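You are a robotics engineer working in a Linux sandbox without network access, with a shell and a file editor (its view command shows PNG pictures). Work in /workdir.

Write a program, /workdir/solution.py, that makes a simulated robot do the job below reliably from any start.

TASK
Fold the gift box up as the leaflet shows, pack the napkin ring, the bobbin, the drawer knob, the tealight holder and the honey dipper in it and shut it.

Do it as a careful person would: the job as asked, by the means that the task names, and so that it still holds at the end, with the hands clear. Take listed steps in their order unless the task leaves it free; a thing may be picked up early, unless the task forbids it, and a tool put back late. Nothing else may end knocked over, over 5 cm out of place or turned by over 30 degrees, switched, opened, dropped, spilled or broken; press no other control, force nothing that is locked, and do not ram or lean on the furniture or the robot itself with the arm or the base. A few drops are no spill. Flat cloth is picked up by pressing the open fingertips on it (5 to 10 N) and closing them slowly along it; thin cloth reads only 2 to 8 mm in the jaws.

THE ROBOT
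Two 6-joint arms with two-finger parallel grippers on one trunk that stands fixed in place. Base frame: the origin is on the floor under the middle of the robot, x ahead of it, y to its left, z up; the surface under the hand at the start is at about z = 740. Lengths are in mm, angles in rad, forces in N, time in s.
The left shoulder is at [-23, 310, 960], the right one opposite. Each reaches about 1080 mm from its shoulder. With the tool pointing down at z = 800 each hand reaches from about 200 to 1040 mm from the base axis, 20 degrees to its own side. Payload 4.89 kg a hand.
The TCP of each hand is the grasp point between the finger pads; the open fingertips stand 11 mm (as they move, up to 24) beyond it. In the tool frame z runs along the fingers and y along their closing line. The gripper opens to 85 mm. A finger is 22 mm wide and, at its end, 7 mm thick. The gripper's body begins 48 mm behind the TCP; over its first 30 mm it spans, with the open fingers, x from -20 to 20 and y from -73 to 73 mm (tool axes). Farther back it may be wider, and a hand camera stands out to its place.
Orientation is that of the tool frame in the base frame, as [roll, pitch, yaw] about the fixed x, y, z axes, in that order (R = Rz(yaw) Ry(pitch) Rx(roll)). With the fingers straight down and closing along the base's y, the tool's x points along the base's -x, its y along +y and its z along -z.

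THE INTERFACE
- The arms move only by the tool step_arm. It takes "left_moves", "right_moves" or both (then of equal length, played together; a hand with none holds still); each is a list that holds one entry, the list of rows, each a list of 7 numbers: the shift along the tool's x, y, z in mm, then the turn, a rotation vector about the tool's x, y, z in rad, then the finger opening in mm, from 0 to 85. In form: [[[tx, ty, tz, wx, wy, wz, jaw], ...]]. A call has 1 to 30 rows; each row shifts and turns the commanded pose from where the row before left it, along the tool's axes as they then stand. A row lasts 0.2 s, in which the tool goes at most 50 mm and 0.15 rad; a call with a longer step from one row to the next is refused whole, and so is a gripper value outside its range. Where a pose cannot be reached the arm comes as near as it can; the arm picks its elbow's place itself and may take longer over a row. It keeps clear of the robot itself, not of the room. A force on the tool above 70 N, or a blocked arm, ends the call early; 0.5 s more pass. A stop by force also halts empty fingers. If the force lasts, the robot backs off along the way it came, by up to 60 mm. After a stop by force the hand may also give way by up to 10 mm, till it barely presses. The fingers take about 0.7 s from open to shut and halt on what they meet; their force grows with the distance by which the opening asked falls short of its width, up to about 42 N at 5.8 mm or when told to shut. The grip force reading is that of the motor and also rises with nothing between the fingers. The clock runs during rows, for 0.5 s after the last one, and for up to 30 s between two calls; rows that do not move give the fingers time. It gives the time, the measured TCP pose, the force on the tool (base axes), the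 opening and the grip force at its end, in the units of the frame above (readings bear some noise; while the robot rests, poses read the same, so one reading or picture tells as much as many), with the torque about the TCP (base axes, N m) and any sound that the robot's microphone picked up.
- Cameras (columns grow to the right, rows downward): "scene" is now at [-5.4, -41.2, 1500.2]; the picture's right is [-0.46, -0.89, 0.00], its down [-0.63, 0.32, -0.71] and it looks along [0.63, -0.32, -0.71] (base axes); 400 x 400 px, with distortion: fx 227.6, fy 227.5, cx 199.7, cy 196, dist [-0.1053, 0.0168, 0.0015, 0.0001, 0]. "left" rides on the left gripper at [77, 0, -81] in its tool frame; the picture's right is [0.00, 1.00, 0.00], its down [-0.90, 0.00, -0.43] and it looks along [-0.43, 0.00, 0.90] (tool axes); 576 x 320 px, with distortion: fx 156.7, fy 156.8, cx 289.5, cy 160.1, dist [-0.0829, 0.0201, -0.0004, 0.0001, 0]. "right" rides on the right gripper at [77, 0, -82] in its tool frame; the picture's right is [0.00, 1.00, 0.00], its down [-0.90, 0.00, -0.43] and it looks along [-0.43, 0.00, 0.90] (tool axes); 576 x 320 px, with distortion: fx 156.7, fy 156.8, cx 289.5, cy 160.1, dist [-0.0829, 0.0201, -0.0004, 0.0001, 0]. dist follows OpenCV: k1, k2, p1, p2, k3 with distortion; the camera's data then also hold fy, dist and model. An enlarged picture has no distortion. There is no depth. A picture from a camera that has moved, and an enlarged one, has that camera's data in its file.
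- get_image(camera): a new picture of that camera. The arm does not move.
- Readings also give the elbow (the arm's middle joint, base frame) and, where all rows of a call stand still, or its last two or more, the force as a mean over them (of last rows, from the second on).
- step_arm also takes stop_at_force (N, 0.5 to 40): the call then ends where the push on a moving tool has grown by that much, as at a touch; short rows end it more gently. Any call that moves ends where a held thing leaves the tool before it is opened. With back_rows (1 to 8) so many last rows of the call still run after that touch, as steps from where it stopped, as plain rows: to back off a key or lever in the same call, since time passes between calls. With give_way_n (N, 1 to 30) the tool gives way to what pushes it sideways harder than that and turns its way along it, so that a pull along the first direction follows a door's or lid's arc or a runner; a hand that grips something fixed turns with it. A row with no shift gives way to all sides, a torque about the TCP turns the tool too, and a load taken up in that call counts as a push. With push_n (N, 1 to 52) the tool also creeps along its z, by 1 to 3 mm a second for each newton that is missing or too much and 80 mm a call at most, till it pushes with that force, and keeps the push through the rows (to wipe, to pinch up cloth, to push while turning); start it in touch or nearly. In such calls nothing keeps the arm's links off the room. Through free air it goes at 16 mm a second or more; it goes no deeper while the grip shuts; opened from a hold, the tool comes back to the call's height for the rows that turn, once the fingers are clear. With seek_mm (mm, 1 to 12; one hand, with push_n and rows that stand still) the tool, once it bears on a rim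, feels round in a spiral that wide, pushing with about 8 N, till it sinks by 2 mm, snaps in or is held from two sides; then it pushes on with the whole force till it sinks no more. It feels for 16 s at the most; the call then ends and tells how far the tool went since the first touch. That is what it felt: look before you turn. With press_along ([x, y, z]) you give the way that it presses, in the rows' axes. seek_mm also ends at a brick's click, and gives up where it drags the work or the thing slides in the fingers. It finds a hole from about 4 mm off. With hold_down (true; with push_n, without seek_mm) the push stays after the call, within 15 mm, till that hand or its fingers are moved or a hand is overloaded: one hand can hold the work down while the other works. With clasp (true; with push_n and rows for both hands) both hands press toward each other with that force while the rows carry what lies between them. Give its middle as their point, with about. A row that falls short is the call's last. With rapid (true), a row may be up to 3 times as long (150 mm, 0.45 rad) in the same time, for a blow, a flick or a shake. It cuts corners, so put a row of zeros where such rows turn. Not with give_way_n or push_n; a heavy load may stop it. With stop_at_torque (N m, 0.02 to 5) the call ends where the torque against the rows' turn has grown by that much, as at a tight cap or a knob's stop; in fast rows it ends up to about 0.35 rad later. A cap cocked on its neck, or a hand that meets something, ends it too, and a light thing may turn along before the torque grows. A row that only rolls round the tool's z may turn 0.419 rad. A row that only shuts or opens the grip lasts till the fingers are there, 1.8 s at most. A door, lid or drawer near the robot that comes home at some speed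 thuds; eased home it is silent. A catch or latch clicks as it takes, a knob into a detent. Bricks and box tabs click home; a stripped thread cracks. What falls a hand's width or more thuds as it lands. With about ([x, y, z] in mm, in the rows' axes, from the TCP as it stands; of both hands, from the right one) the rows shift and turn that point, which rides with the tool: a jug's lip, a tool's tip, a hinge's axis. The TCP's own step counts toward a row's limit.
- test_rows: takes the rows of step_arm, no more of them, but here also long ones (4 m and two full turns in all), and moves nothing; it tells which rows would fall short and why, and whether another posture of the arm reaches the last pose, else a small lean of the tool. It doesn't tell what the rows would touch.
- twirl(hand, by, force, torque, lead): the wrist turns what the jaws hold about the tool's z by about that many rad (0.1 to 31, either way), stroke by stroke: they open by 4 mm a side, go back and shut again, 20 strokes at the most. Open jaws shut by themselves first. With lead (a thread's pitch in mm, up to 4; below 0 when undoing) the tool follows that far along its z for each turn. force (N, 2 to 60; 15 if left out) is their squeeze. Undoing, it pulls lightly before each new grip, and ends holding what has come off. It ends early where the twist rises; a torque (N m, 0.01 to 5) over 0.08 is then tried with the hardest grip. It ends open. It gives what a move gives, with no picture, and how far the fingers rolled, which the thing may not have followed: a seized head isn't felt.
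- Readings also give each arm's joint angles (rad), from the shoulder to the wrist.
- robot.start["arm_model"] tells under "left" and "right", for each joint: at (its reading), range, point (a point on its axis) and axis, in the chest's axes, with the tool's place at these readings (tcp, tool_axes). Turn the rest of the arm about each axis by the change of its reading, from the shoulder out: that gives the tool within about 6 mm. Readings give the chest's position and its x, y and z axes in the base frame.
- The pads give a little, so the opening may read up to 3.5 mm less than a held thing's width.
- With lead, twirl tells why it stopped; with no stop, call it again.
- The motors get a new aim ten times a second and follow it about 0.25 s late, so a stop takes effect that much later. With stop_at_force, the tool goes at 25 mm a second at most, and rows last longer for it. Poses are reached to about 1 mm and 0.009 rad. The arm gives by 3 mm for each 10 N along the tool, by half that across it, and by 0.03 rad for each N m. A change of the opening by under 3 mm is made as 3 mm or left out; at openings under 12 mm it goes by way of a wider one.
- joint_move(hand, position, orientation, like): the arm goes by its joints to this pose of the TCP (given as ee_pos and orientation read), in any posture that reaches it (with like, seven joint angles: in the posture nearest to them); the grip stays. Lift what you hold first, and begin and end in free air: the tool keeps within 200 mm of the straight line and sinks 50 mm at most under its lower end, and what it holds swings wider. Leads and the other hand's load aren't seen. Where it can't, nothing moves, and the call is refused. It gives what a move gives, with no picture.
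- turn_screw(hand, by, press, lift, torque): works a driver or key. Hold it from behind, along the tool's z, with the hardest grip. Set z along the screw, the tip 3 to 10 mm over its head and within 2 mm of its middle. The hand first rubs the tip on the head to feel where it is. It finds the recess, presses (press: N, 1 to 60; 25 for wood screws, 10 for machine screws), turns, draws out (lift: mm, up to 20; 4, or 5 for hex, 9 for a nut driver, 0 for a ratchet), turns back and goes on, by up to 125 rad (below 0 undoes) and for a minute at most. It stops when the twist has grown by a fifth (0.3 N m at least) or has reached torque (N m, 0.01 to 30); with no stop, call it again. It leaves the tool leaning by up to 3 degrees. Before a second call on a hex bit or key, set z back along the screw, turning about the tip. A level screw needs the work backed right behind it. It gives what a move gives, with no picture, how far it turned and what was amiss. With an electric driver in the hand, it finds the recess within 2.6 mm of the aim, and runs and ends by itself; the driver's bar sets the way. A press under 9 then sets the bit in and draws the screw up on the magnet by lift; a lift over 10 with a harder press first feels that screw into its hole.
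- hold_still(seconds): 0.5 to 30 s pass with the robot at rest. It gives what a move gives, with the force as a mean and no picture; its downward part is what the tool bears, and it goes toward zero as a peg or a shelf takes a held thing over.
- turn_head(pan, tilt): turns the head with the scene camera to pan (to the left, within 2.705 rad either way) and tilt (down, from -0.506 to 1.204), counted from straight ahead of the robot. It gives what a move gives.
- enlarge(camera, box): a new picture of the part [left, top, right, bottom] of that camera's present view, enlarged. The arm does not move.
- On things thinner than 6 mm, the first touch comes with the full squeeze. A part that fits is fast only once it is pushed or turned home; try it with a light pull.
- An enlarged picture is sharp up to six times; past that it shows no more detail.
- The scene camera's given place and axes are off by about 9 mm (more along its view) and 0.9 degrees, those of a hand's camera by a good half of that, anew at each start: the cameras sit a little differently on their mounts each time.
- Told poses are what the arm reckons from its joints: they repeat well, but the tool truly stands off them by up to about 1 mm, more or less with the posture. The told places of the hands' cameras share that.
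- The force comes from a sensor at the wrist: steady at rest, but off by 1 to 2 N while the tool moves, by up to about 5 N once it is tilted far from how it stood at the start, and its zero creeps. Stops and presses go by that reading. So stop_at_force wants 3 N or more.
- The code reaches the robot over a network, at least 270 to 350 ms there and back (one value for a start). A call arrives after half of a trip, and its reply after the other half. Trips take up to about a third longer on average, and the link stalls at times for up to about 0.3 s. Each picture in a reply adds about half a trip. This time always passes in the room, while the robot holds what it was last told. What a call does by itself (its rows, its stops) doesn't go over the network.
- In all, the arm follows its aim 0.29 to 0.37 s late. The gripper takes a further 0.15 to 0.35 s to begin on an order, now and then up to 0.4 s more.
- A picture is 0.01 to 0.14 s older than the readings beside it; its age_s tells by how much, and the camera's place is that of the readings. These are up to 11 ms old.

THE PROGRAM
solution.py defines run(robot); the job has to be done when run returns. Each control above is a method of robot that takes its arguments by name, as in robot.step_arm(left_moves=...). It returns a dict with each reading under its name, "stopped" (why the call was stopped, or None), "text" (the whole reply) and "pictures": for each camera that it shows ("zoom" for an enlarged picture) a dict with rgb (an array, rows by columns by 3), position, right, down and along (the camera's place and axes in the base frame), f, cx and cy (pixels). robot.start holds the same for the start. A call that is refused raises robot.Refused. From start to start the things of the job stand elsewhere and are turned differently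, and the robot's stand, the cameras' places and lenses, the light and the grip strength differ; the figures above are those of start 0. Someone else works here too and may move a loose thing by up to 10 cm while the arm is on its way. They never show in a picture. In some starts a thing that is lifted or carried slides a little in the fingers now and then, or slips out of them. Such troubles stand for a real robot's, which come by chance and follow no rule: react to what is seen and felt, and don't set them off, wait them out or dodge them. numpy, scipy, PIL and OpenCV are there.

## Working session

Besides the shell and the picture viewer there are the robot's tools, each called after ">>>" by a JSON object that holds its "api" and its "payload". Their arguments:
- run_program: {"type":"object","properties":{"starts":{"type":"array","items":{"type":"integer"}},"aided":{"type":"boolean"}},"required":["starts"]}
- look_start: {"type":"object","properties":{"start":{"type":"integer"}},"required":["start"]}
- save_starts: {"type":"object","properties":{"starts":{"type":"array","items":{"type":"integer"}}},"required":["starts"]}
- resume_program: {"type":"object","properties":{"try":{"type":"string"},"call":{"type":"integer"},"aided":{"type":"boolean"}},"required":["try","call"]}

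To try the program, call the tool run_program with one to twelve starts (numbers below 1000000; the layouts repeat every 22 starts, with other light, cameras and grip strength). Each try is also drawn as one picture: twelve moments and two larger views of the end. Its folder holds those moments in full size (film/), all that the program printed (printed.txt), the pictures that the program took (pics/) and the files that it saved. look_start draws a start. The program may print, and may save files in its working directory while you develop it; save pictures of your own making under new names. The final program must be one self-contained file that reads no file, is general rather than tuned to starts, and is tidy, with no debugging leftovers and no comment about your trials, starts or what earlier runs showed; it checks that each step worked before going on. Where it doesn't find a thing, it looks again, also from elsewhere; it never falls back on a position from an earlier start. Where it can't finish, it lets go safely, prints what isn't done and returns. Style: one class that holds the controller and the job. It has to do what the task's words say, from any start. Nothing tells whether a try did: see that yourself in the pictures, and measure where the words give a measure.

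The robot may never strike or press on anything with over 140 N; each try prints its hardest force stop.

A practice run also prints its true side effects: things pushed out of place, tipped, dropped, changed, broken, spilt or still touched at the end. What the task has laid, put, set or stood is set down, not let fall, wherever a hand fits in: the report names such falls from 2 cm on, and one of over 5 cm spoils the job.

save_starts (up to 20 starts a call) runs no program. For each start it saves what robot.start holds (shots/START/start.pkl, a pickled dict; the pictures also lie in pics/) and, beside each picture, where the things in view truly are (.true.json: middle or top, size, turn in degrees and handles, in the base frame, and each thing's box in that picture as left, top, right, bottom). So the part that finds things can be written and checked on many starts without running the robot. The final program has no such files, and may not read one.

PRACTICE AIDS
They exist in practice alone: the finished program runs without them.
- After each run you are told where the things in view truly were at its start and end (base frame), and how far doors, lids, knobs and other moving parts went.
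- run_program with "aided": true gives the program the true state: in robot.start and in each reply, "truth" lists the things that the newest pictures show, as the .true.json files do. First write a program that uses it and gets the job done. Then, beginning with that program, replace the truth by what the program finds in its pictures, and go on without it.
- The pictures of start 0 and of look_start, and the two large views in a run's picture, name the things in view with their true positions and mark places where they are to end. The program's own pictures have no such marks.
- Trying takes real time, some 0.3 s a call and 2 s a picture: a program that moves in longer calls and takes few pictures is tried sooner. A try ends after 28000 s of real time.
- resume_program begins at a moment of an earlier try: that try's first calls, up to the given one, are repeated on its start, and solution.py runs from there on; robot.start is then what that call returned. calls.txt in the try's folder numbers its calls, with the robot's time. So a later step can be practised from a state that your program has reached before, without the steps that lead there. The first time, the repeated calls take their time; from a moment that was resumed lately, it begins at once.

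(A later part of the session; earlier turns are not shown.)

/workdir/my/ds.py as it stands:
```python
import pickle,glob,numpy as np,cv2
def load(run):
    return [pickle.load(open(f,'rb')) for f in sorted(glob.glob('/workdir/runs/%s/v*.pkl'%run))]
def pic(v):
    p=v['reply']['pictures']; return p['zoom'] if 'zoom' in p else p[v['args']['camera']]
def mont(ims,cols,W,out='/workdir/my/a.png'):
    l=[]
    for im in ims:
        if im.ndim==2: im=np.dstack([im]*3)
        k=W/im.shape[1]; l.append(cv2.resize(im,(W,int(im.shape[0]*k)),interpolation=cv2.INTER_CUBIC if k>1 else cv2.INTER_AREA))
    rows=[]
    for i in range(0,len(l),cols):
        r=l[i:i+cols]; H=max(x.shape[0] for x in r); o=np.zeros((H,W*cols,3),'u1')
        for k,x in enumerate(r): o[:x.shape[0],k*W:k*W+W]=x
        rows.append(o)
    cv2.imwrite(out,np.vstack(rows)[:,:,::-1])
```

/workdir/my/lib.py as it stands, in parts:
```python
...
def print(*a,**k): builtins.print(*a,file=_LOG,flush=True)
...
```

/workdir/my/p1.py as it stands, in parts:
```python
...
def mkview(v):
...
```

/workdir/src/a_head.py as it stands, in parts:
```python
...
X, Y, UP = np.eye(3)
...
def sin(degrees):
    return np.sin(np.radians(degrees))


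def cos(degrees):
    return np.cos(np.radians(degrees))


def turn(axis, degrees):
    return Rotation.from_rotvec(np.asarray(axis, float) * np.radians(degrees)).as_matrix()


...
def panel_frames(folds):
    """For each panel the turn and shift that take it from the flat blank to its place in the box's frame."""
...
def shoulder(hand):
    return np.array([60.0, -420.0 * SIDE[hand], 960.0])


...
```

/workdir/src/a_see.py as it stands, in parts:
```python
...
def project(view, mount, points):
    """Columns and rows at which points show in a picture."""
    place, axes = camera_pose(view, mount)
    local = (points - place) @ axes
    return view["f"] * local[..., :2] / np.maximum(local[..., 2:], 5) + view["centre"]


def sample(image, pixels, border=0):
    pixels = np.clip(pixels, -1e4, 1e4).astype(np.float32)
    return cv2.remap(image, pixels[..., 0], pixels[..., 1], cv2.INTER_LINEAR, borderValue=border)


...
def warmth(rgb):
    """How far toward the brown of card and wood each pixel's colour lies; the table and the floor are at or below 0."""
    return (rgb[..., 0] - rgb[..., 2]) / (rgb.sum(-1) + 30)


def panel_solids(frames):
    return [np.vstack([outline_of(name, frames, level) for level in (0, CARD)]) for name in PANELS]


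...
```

View /workdir/my/a.png

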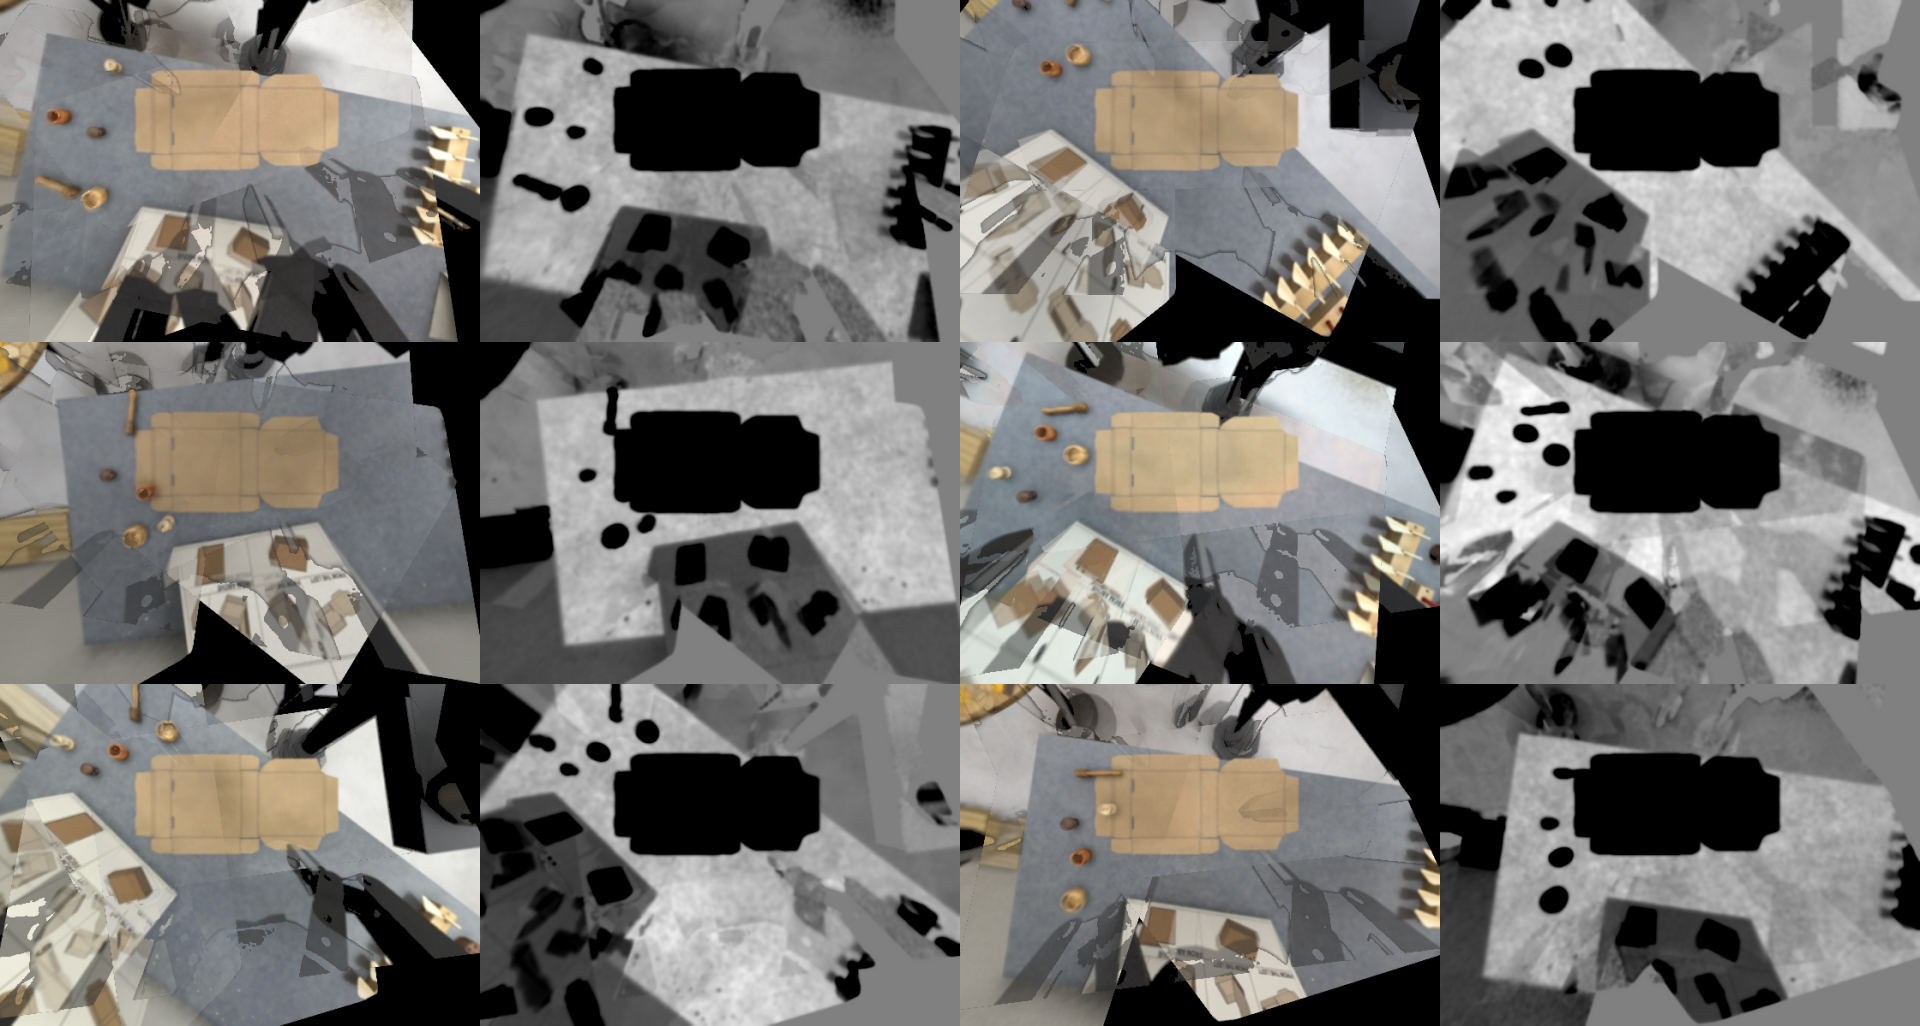

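```bash
cd /workdir/src; cat >> a_see.py <<'E'


CELL = 4.0
GRID = np.stack(np.meshgrid(np.arange(0, 1500, CELL), np.arange(-1100, 1100, CELL), indexing="ij"), -1)


def cell_of(points):
    """Column and row of level places on maps of the table."""
    return (np.asarray(points)[..., 1::-1] - GRID[0, 0, ::-1]) / CELL


def overhead(view, mount, height):
    """A picture laid onto the level plane at that height: its colours, and where the robot is not in the way."""
    points = np.dstack([GRID, np.full(GRID.shape[:2], height)])
    pixels = project(view, mount, points)
    colours = sample(view["rgb"], pixels)
    steep = np.linalg.norm(GRID - view["place"][:2], axis=-1) < 2.2 * (view["place"][2] - height)
    return colours, (sample(view["clear"], pixels) > 0) & (colours.sum(-1) > 110) & steep


def footprint(folds, origin, axes, shape=GRID.shape[:2]):
    mask = np.zeros(shape, np.uint8)
    for corners in panel_solids(panel_frames(folds)):
        cv2.fillConvexPoly(mask, cv2.convexHull(np.round(cell_of(corners @ axes.T + origin)).astype(np.int32)), 1)
    return mask


def distance_from(mask):
    return CELL * cv2.distanceTransform((mask == 0).astype(np.uint8), cv2.DIST_L2, 5)


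def search_blank(maps):
    """Where on maps of the table the flat blank fits best: its origin, heading and the share of it that shows."""
    votes = sum(np.clip((warmth(colours) - 0.07) * 25, -1, 1) * seen for colours, seen in maps)
    votes = cv2.copyMakeBorder(np.clip(votes, -1, 1).astype(np.float32), *[105] * 4, cv2.BORDER_CONSTANT)
    best = (-np.inf,)
    for heading in range(0, 360, 4):
        shape = footprint({}, np.r_[GRID[105, 105], 0], turn(UP, heading), (211, 211))
        stencil = np.where(shape, 1.0, -1.0 * (distance_from(shape) < 40)).astype(np.float32)
        scores = cv2.matchTemplate(votes, stencil, cv2.TM_CCORR) / np.abs(stencil).sum()
        best = max(best, (scores.max(), heading, *np.unravel_index(scores.argmax(), scores.shape)))
    return GRID[best[2:]], best[1], best[0]


def bare_table(maps, near):
    """For each map how much each cell looks like the table's top, from 0 to 1, its colour taken around near."""
    looks = []
    for colours, seen in maps:
        weight = cv2.GaussianBlur(seen.astype(np.float32), (0, 0), 1.2)
        tint = cv2.GaussianBlur(warmth(colours) * seen, (0, 0), 1.2) / np.maximum(weight, 0.01)
        around = tint[near & seen & (tint < 0.06)]
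        if len(around) > 300:
            looks.append(np.where(weight > 0.9, np.clip(1 - (tint - np.percentile(around, 30)) / 0.04, 0, 1), np.nan))
    return np.array(looks)


def strongest_edge(looks, skip, headings):
    """The straight line along which the table most clearly begins: its inward normal and offset."""
    slopes = np.stack(np.gradient(looks, axis=(1, 2)), -1)
    slopes = np.nansum(slopes, 0) / np.maximum(np.isfinite(slopes).sum(0), 1)
    strong = (np.linalg.norm(slopes, axis=-1) > 0.06) & ~skip
    best = (0,)
    for heading in headings:
        normal = np.array([cos(heading), sin(heading)])
        votes = np.bincount(np.round(GRID[strong] @ normal / 2 + 1000).astype(int), slopes[strong] @ normal)
        votes = np.convolve(votes, [1, 2, 3, 4, 3, 2, 1], "same")
        best = max(best, (votes.max(), heading, 2.0 * (votes.argmax() - 1000)))
    return np.array([cos(best[1]), sin(best[1]), 0]), best[2]
E
cd ../my; cat > p5.py <<'E'
exec(open('/workdir/my/p1.py').read().split("if __name__")[0])
import json
def und(p):
    p=dict(p); K=np.array([[p['f'],0,p['cx']],[0,p['fy'],p['cy']],[0,0,1]]); p['rgb']=cv2.undistort(p['rgb'],K,np.array(p['dist'])); return p
def startviews(n):
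    s=pickle.load(open('/workdir/shots/%d/start.pkl'%n,'rb'))
    return [mkview({'reply':{'pictures':{c:und(s['pictures'][c])}},'args':{'camera':c},'reading':s}) for c in ('scene','left','right')]
def truth(n):
    T={}
    for f in glob.glob('/workdir/shots/%d/pics/*.true.json'%n):
        t=json.load(open(f)); T.update({k['name']:k for k in (t if isinstance(t,list) else t['things'])})
    return T
if __name__=='__main__':
  out=[];L={}
  for n in range(22):
    T=truth(n); g=T['gift box']; t=time.time()
    maps=[overhead(v,np.zeros(6),741) for v in startviews(n)]
    o,h,sc=search_blank(maps); t=time.time()-t
    o=np.r_[o,740]; B=turn(UP,h); d=distance_from(footprint({},o,B))
    looks=bare_table(maps,(d>20)&(d<150))
    nrm,off=strongest_edge(looks,d<25,np.arange(-80,80,.5)); hd=np.degrees(np.arctan2(nrm[1],nrm[0])); E=turn(UP,hd)
    tb=lambda p:((np.array(p)*[1,1,0])@E-[off,0,0])[:2].round()
    print(n,o[:2]-g['centre'][:2],(h-g['yaw']+180)%360-180,'%.2f %.1fs'%(sc,t),'edge',hd,off,'box',tb(g['centre']),'yaw %.0f'%(g['yaw']-hd),'L',tb(shoulder('left')),'R',tb(shoulder('right')),*[(k[:7],tb(v['centre'])) for k,v in T.items() if 'leaf' in k])
    L[n]=dict(edge=(hd,off),T=T)
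    im=(np.nan_to_num(np.fmax.reduce(looks),nan=.3)*255).astype('u1'); im=np.dstack([im]*3)
    a,b=cell_of(nrm*off+E[:,1]*1500),cell_of(nrm*off-E[:,1]*1500); cv2.line(im,tuple(a.astype(int)),tuple(b.astype(int)),(255,0,0)); out.append(im[::-1,::-1].copy())
  mont(out,5,380); pickle.dump(L,open('L.pkl','wb')); print(list(T))
E
python3 p5.py | sed 's/array//g'
```

```text
0 [-3.  4.] 1.0 0.91 0.8s edge 0.5 456.0 box [ 173. -229.] yaw 10 L [-392.  419.] R [-400. -421.]
1 [-5. -5.] -2.0 0.83 0.7s edge 45.0 582.0 box [245. -85.] yaw 45 L [-243.  255.] R [-837. -339.]
2 [-10.  -6.] -2.0 0.89 0.7s edge 45.0 498.0 box [ 297. -181.] yaw 13 L [-159.  255.] R [-753. -339.]
3 [-1. -2.] 1.0 0.88 0.7s edge 45.5 496.0 box [ 250. -323.] yaw -6 L [-154.  252.] R [-754. -337.]
4 [10. -4.] 2.0 0.90 0.7s edge -0.5 470.0 box [ 150. -175.] yaw 22 L [-414.  421.] R [-406. -419.]
5 [9. 0.] 1.0 0.95 0.7s edge 45.0 558.0 box [ 233. -197.] yaw -22 L [-219.  255.] R [-813. -339.]
6 [3. 4.] 2.0 0.87 0.8s edge 45.5 496.0 box [ 297. -344.] yaw -20 L [-154.  252.] R [-754. -337.]
7 [ 8. -1.] 0.0 0.90 0.6s edge 45.5 504.0 box [ 221. -325.] yaw -10 L [-162.  252.] R [-762. -337.]
8 [5. 5.] 2.0 0.89 0.7s edge 45.0 512.0 box [ 264. -195.] yaw -7 L [-173.  255.] R [-767. -339.]
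9 [-4.  3.] 0.0 0.88 0.7s edge 1.0 454.0 box [ 198. -226.] yaw -5 L [-387.  419.] R [-401. -421.]
10 [ 0. -4.] 0.0 0.81 0.7s edge 57.00000000000001 244.0 box [ 462. -228.] yaw 11 L [141. 178.] R [-564. -279.]
11 [2. 6.] 2.0 0.91 0.7s edge 45.0 510.0 box [ 189. -204.] yaw 25 L [-171.  255.] R [-765. -339.]
12 [4. 2.] 2.0 0.89 0.7s edge 43.0 510.0 box [ 238. -213.] yaw 39 L [-180.  266.] R [-753. -348.]
13 [7. 7.] 2.0 0.90 0.7s edge 46.0 516.0 box [ 350. -250.] yaw 4 L [-172.  249.] R [-776. -335.]
14 [3. 0.] 0.0 0.94 0.7s edge 46.0 510.0 box [ 240. -155.] yaw 14 L [-166.  249.] R [-770. -335.]
15 [ 0. -2.] 2.0 0.92 0.7s edge 1.0 402.0 box [ 166. -220.] yaw 1 L [-335.  419.] R [-349. -421.]
16 [-10.  -3.] -1.0 0.83 0.7s edge 47.5 270.0 box [ 387. -410.] yaw 6 L [ 80. 240.] R [-539. -328.]
17 [2. 4.] 1.0 0.90 0.7s edge 46.0 516.0 box [ 214. -215.] yaw 5 L [-172.  249.] R [-776. -335.]
18 [2. 9.] 0.0 0.89 0.7s edge 46.0 518.0 box [ 247. -120.] yaw -26 L [-174.  249.] R [-778. -335.]
19 [-14.   1.] -2.0 0.87 0.7s edge 1.5000000000000002 440.0 box [ 252. -231.] yaw -4 L [-369.  418.] R [-391. -421.]
20 [ 1. -3.] -1.0 0.90 0.7s edge 61.0 248.0 box [ 354. -411.] yaw -4 L [148. 151.] R [-586. -256.]
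21 [ -3. -10.] -1.0 0.92 0.7s edge 52.50000000000001 284.0 box [ 384. -374.] yaw -20 L [ 86. 208.] R [-581. -303.]
['gift box', 'napkin ring', 'gift box inside', 'bobbin', 'drawer knob', 'tealight holder', 'honey dipper', 'gift box lid', 'gift box right lid wing', 'gift box back wall', 'gift box right back ear', 'gift box lid flap', 'gift box left lid wing', 'gift box left back ear', 'gift box left front ear', 'gift box right side']
```

View /workdir/my/a.png

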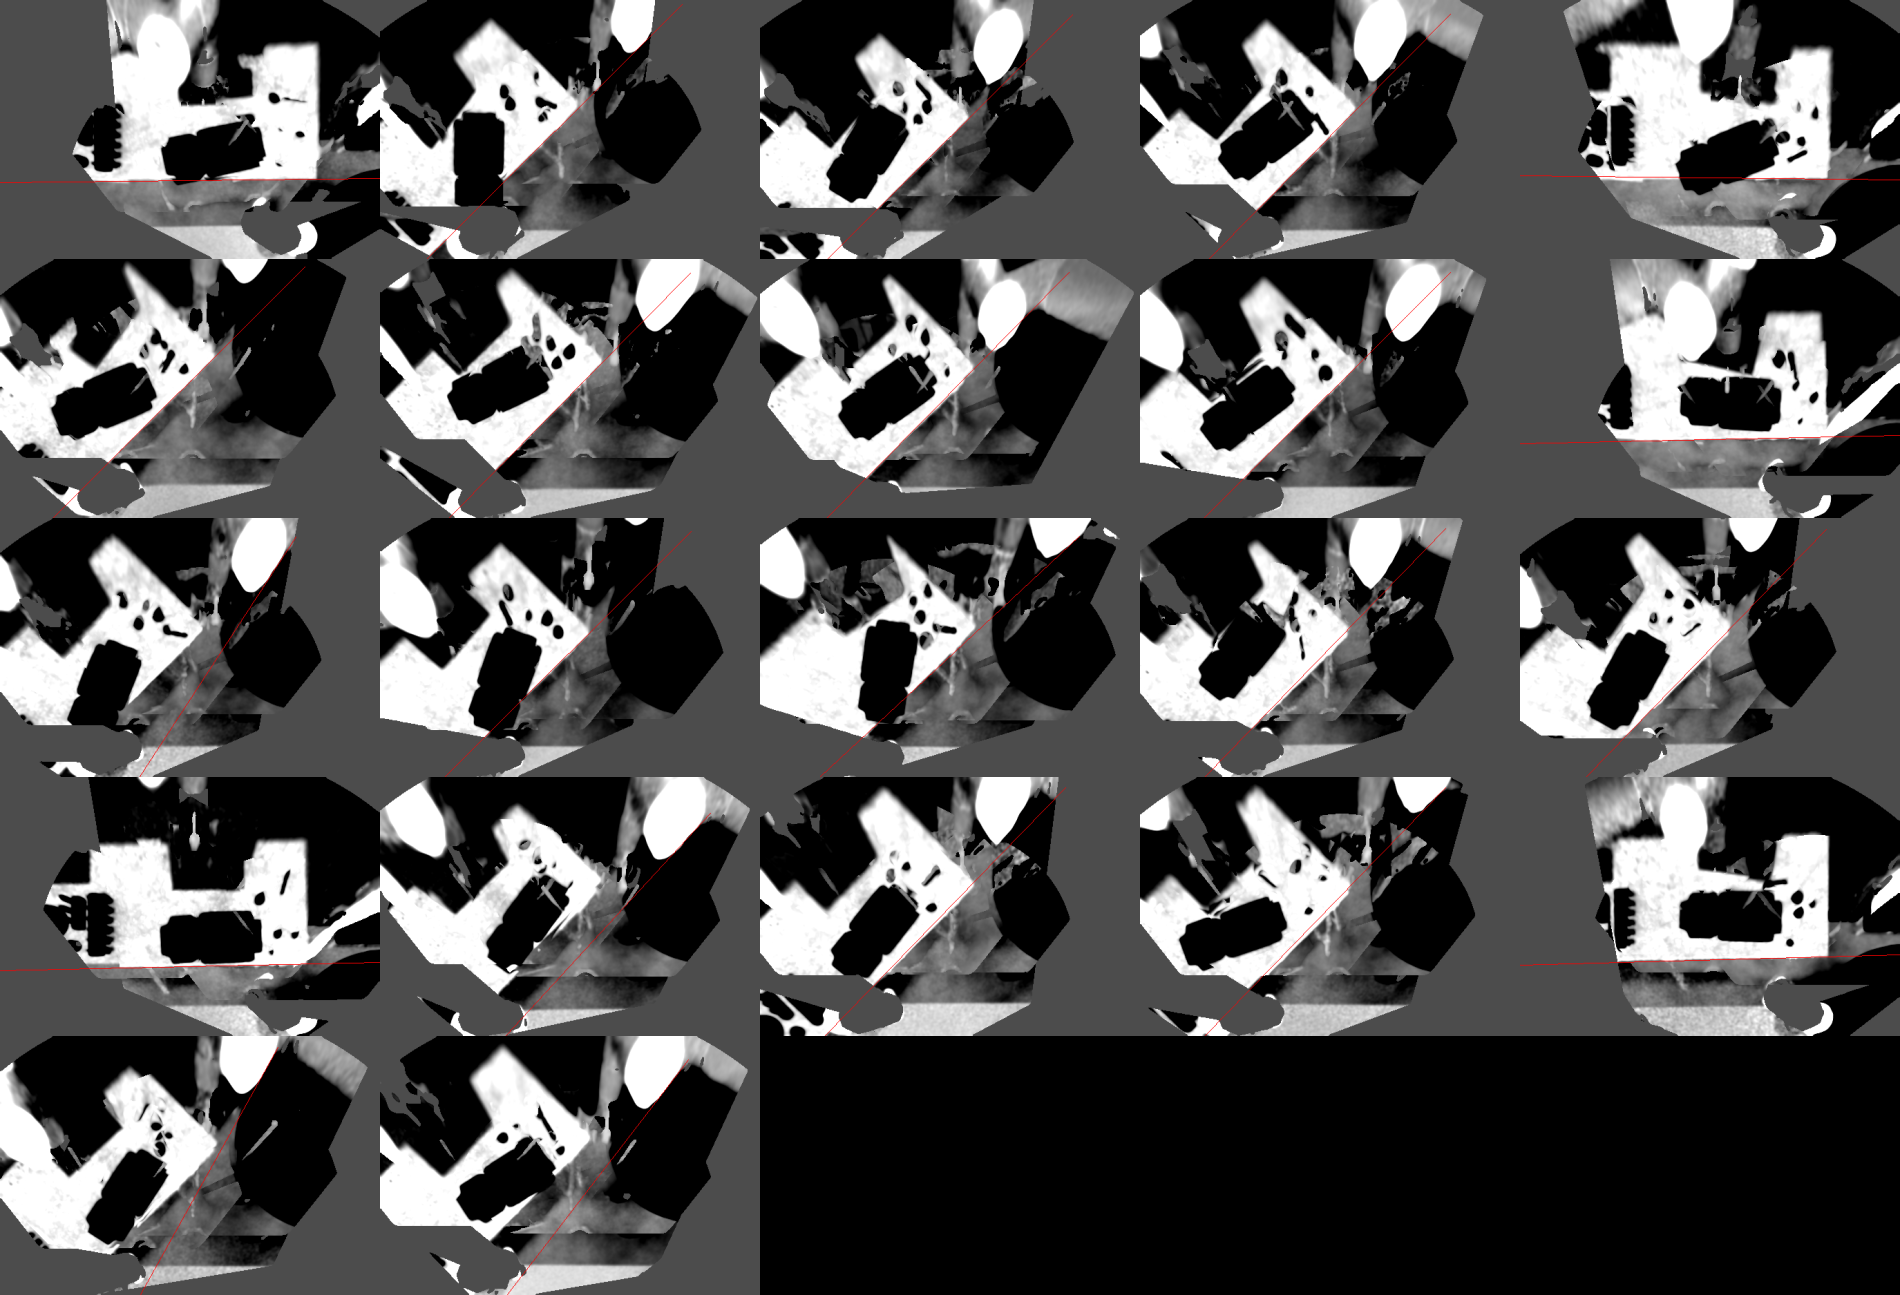

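```bash
cd /workdir/my; cat > p6.py <<'E'
exec(open('/workdir/my/p5.py').read().split("\nif __name__")[0])
L={};out=[]
for n in range(22):
    T=truth(n); g=T['gift box']
    maps=[overhead(v,np.zeros(6),741) for v in startviews(n)]
    o=np.r_[g['centre'][:2],740]; B=turn(UP,g['yaw']); d=distance_from(footprint({},o,B))
    looks=bare_table(maps,(d>20)&(d<150))
    bare=(np.nan_to_num(np.fmax.reduce(looks))>.6).astype('u1'); bare=cv2.morphologyEx(bare,cv2.MORPH_OPEN,np.ones((5,5)))
    k,lab=cv2.connectedComponents(bare|(d<20)); top=lab==lab[d==0][0]; dt=distance_from(top)
    nrm,off=strongest_edge(looks,(d<25)|(dt>20)|(d>400),np.arange(-80,80,.5)); hd=np.degrees(np.arctan2(nrm[1],nrm[0]))
    n2,off2=strongest_edge(looks,(d<25)|(dt>20),np.arange(88,92,.5)+hd)
    h0=45*round(hd/45); E=turn(UP,h0); c=np.array(g['centre'])*[1,1,0]; foot=c-nrm*(c@nrm-off); off=foot@E[:,0]
    tb=lambda p:((np.array(p)*[1,1,0])@E-[off,0,0])[:2].round().astype(int)
    print(n,hd,'%.0f'%off,'end',off2,'box',tb(g['centre']),'%.0f'%(g['yaw']-h0),*[tb(v['centre']) for k,v in T.items() if 'gift' not in k],[T[k]['size'] for k in T if 'gift' not in k]==[[44,44,22],[33,33,25],[34,33,25],[55,55,23],[123,23,23]])
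    L[n]=dict(edge=(h0,off),end=off2,T=T,top=top)
pickle.dump(L,open('L.pkl','wb'))
E
python3 p6.py
```

```text
0 0.5 460 end -736.0 box [ 171 -224] 11 [ 240 -628] [  73 -509] [ 262 -516] [ 443 -484] [ 433 -601] True
1 44.0 611 end -678.0 box [217 -85] 45 [ 339 -415] [  79 -462] [ 266 -608] [ 258 -385] [ 118 -538] True
2 45.0 498 end -676.0 box [ 297 -181] 13 [ 213 -532] [ 195 -450] [ 409 -486] [ 306 -592] False
3 45.5 501 end -740.0 box [ 248 -316] -6 [ 314 -488] [ 406 -443] [ 253 -591] [ 433 -535] [  85 -509] True
4 -0.5 468 end -688.0 box [ 150 -180] 22 [ 200 -522] [ 352 -599] [ 385 -504] [ 225 -419] [ 118 -500] True
5 45.0 558 end -772.0 box [ 233 -197] -22 [  67 -570] [ 297 -473] [ 233 -585] [ 309 -584] [ 158 -532] True
6 45.5 499 end -788.0 box [ 297 -337] -19 [ 182 -572] [ 275 -624] [ 391 -521] [ 175 -667] [ 403 -629] True
7 46.0 508 end -720.0 box [ 220 -319] -9 [ 428 -609] [  93 -574] [ 398 -429] [ 313 -621] [ 231 -523] True
8 45.0 512 end -752.0 box [ 264 -195] -7 [ 386 -523] [ 325 -467] [ 191 -598] [  75 -566] [ 385 -636] True
9 1.0 458 end -702.0 box [ 198 -215] -4 [ 228 -600] [ 297 -498] [  93 -522] [ 443 -409] [ 405 -489] True
10 45.0 544 end -656.0 box [194 -76] 23 [ 283 -412] [ 430 -438] [ 321 -510] [ 235 -527] [  94 -525] True
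11 45.0 510 end -678.0 box [ 189 -204] 25 [ 114 -535] [ 476 -491] [ 305 -479] [ 218 -544] [ 408 -403] True
12 44.5 504 end -726.0 box [ 236 -239] 37 [ 266 -521] [ 340 -661] [ 354 -556] [ 137 -448] [ 116 -578] True
13 46.0 520 end -662.0 box [ 349 -235] 5 [ 338 -580] [ 210 -472] [ 207 -592] [ 296 -498] [ 109 -406] True
14 46.0 513 end -674.0 box [ 240 -142] 15 [ 380 -560] [ 345 -394] [ 269 -453] [ 260 -599] [ 149 -509] True
15 1.0 404 end -676.0 box [ 168 -210] 2 [ 184 -507] [ 178 -606] [  76 -468] [ 383 -406] [ 475 -550] True
16 45.0 466 end 122.0 box [ 208 -381] 8 [ 388 -591] [ 245 -535] [ 300 -636] [ 511 -596] [ 148 -578] True
17 45.5 520 end -716.0 box [ 214 -202] 6 [ 334 -504] [ 372 -411] [ 436 -496] [  67 -443] [ 184 -559] True
18 44.5 521 end -702.0 box [ 246 -107] -25 [  64 -408] [ 132 -597] [ 281 -618] [ 280 -520] [ 338 -367] True
19 1.5000000000000002 446 end -688.0 box [ 252 -213] -2 [ 262 -513] [  94 -464] [ 309 -591] [ 348 -505] [ 434 -387] True
20 46.5 494 end -732.0 box [ 197 -229] 12 [ 243 -487] [ 247 -564] [ 374 -636] [ 332 -549] [ 445 -553] True
21 45.0 546 end -714.0 box [ 165 -284] -12 [  88 -547] [ 319 -605] [ 369 -460] [ 377 -361] [ 215 -581] True
```

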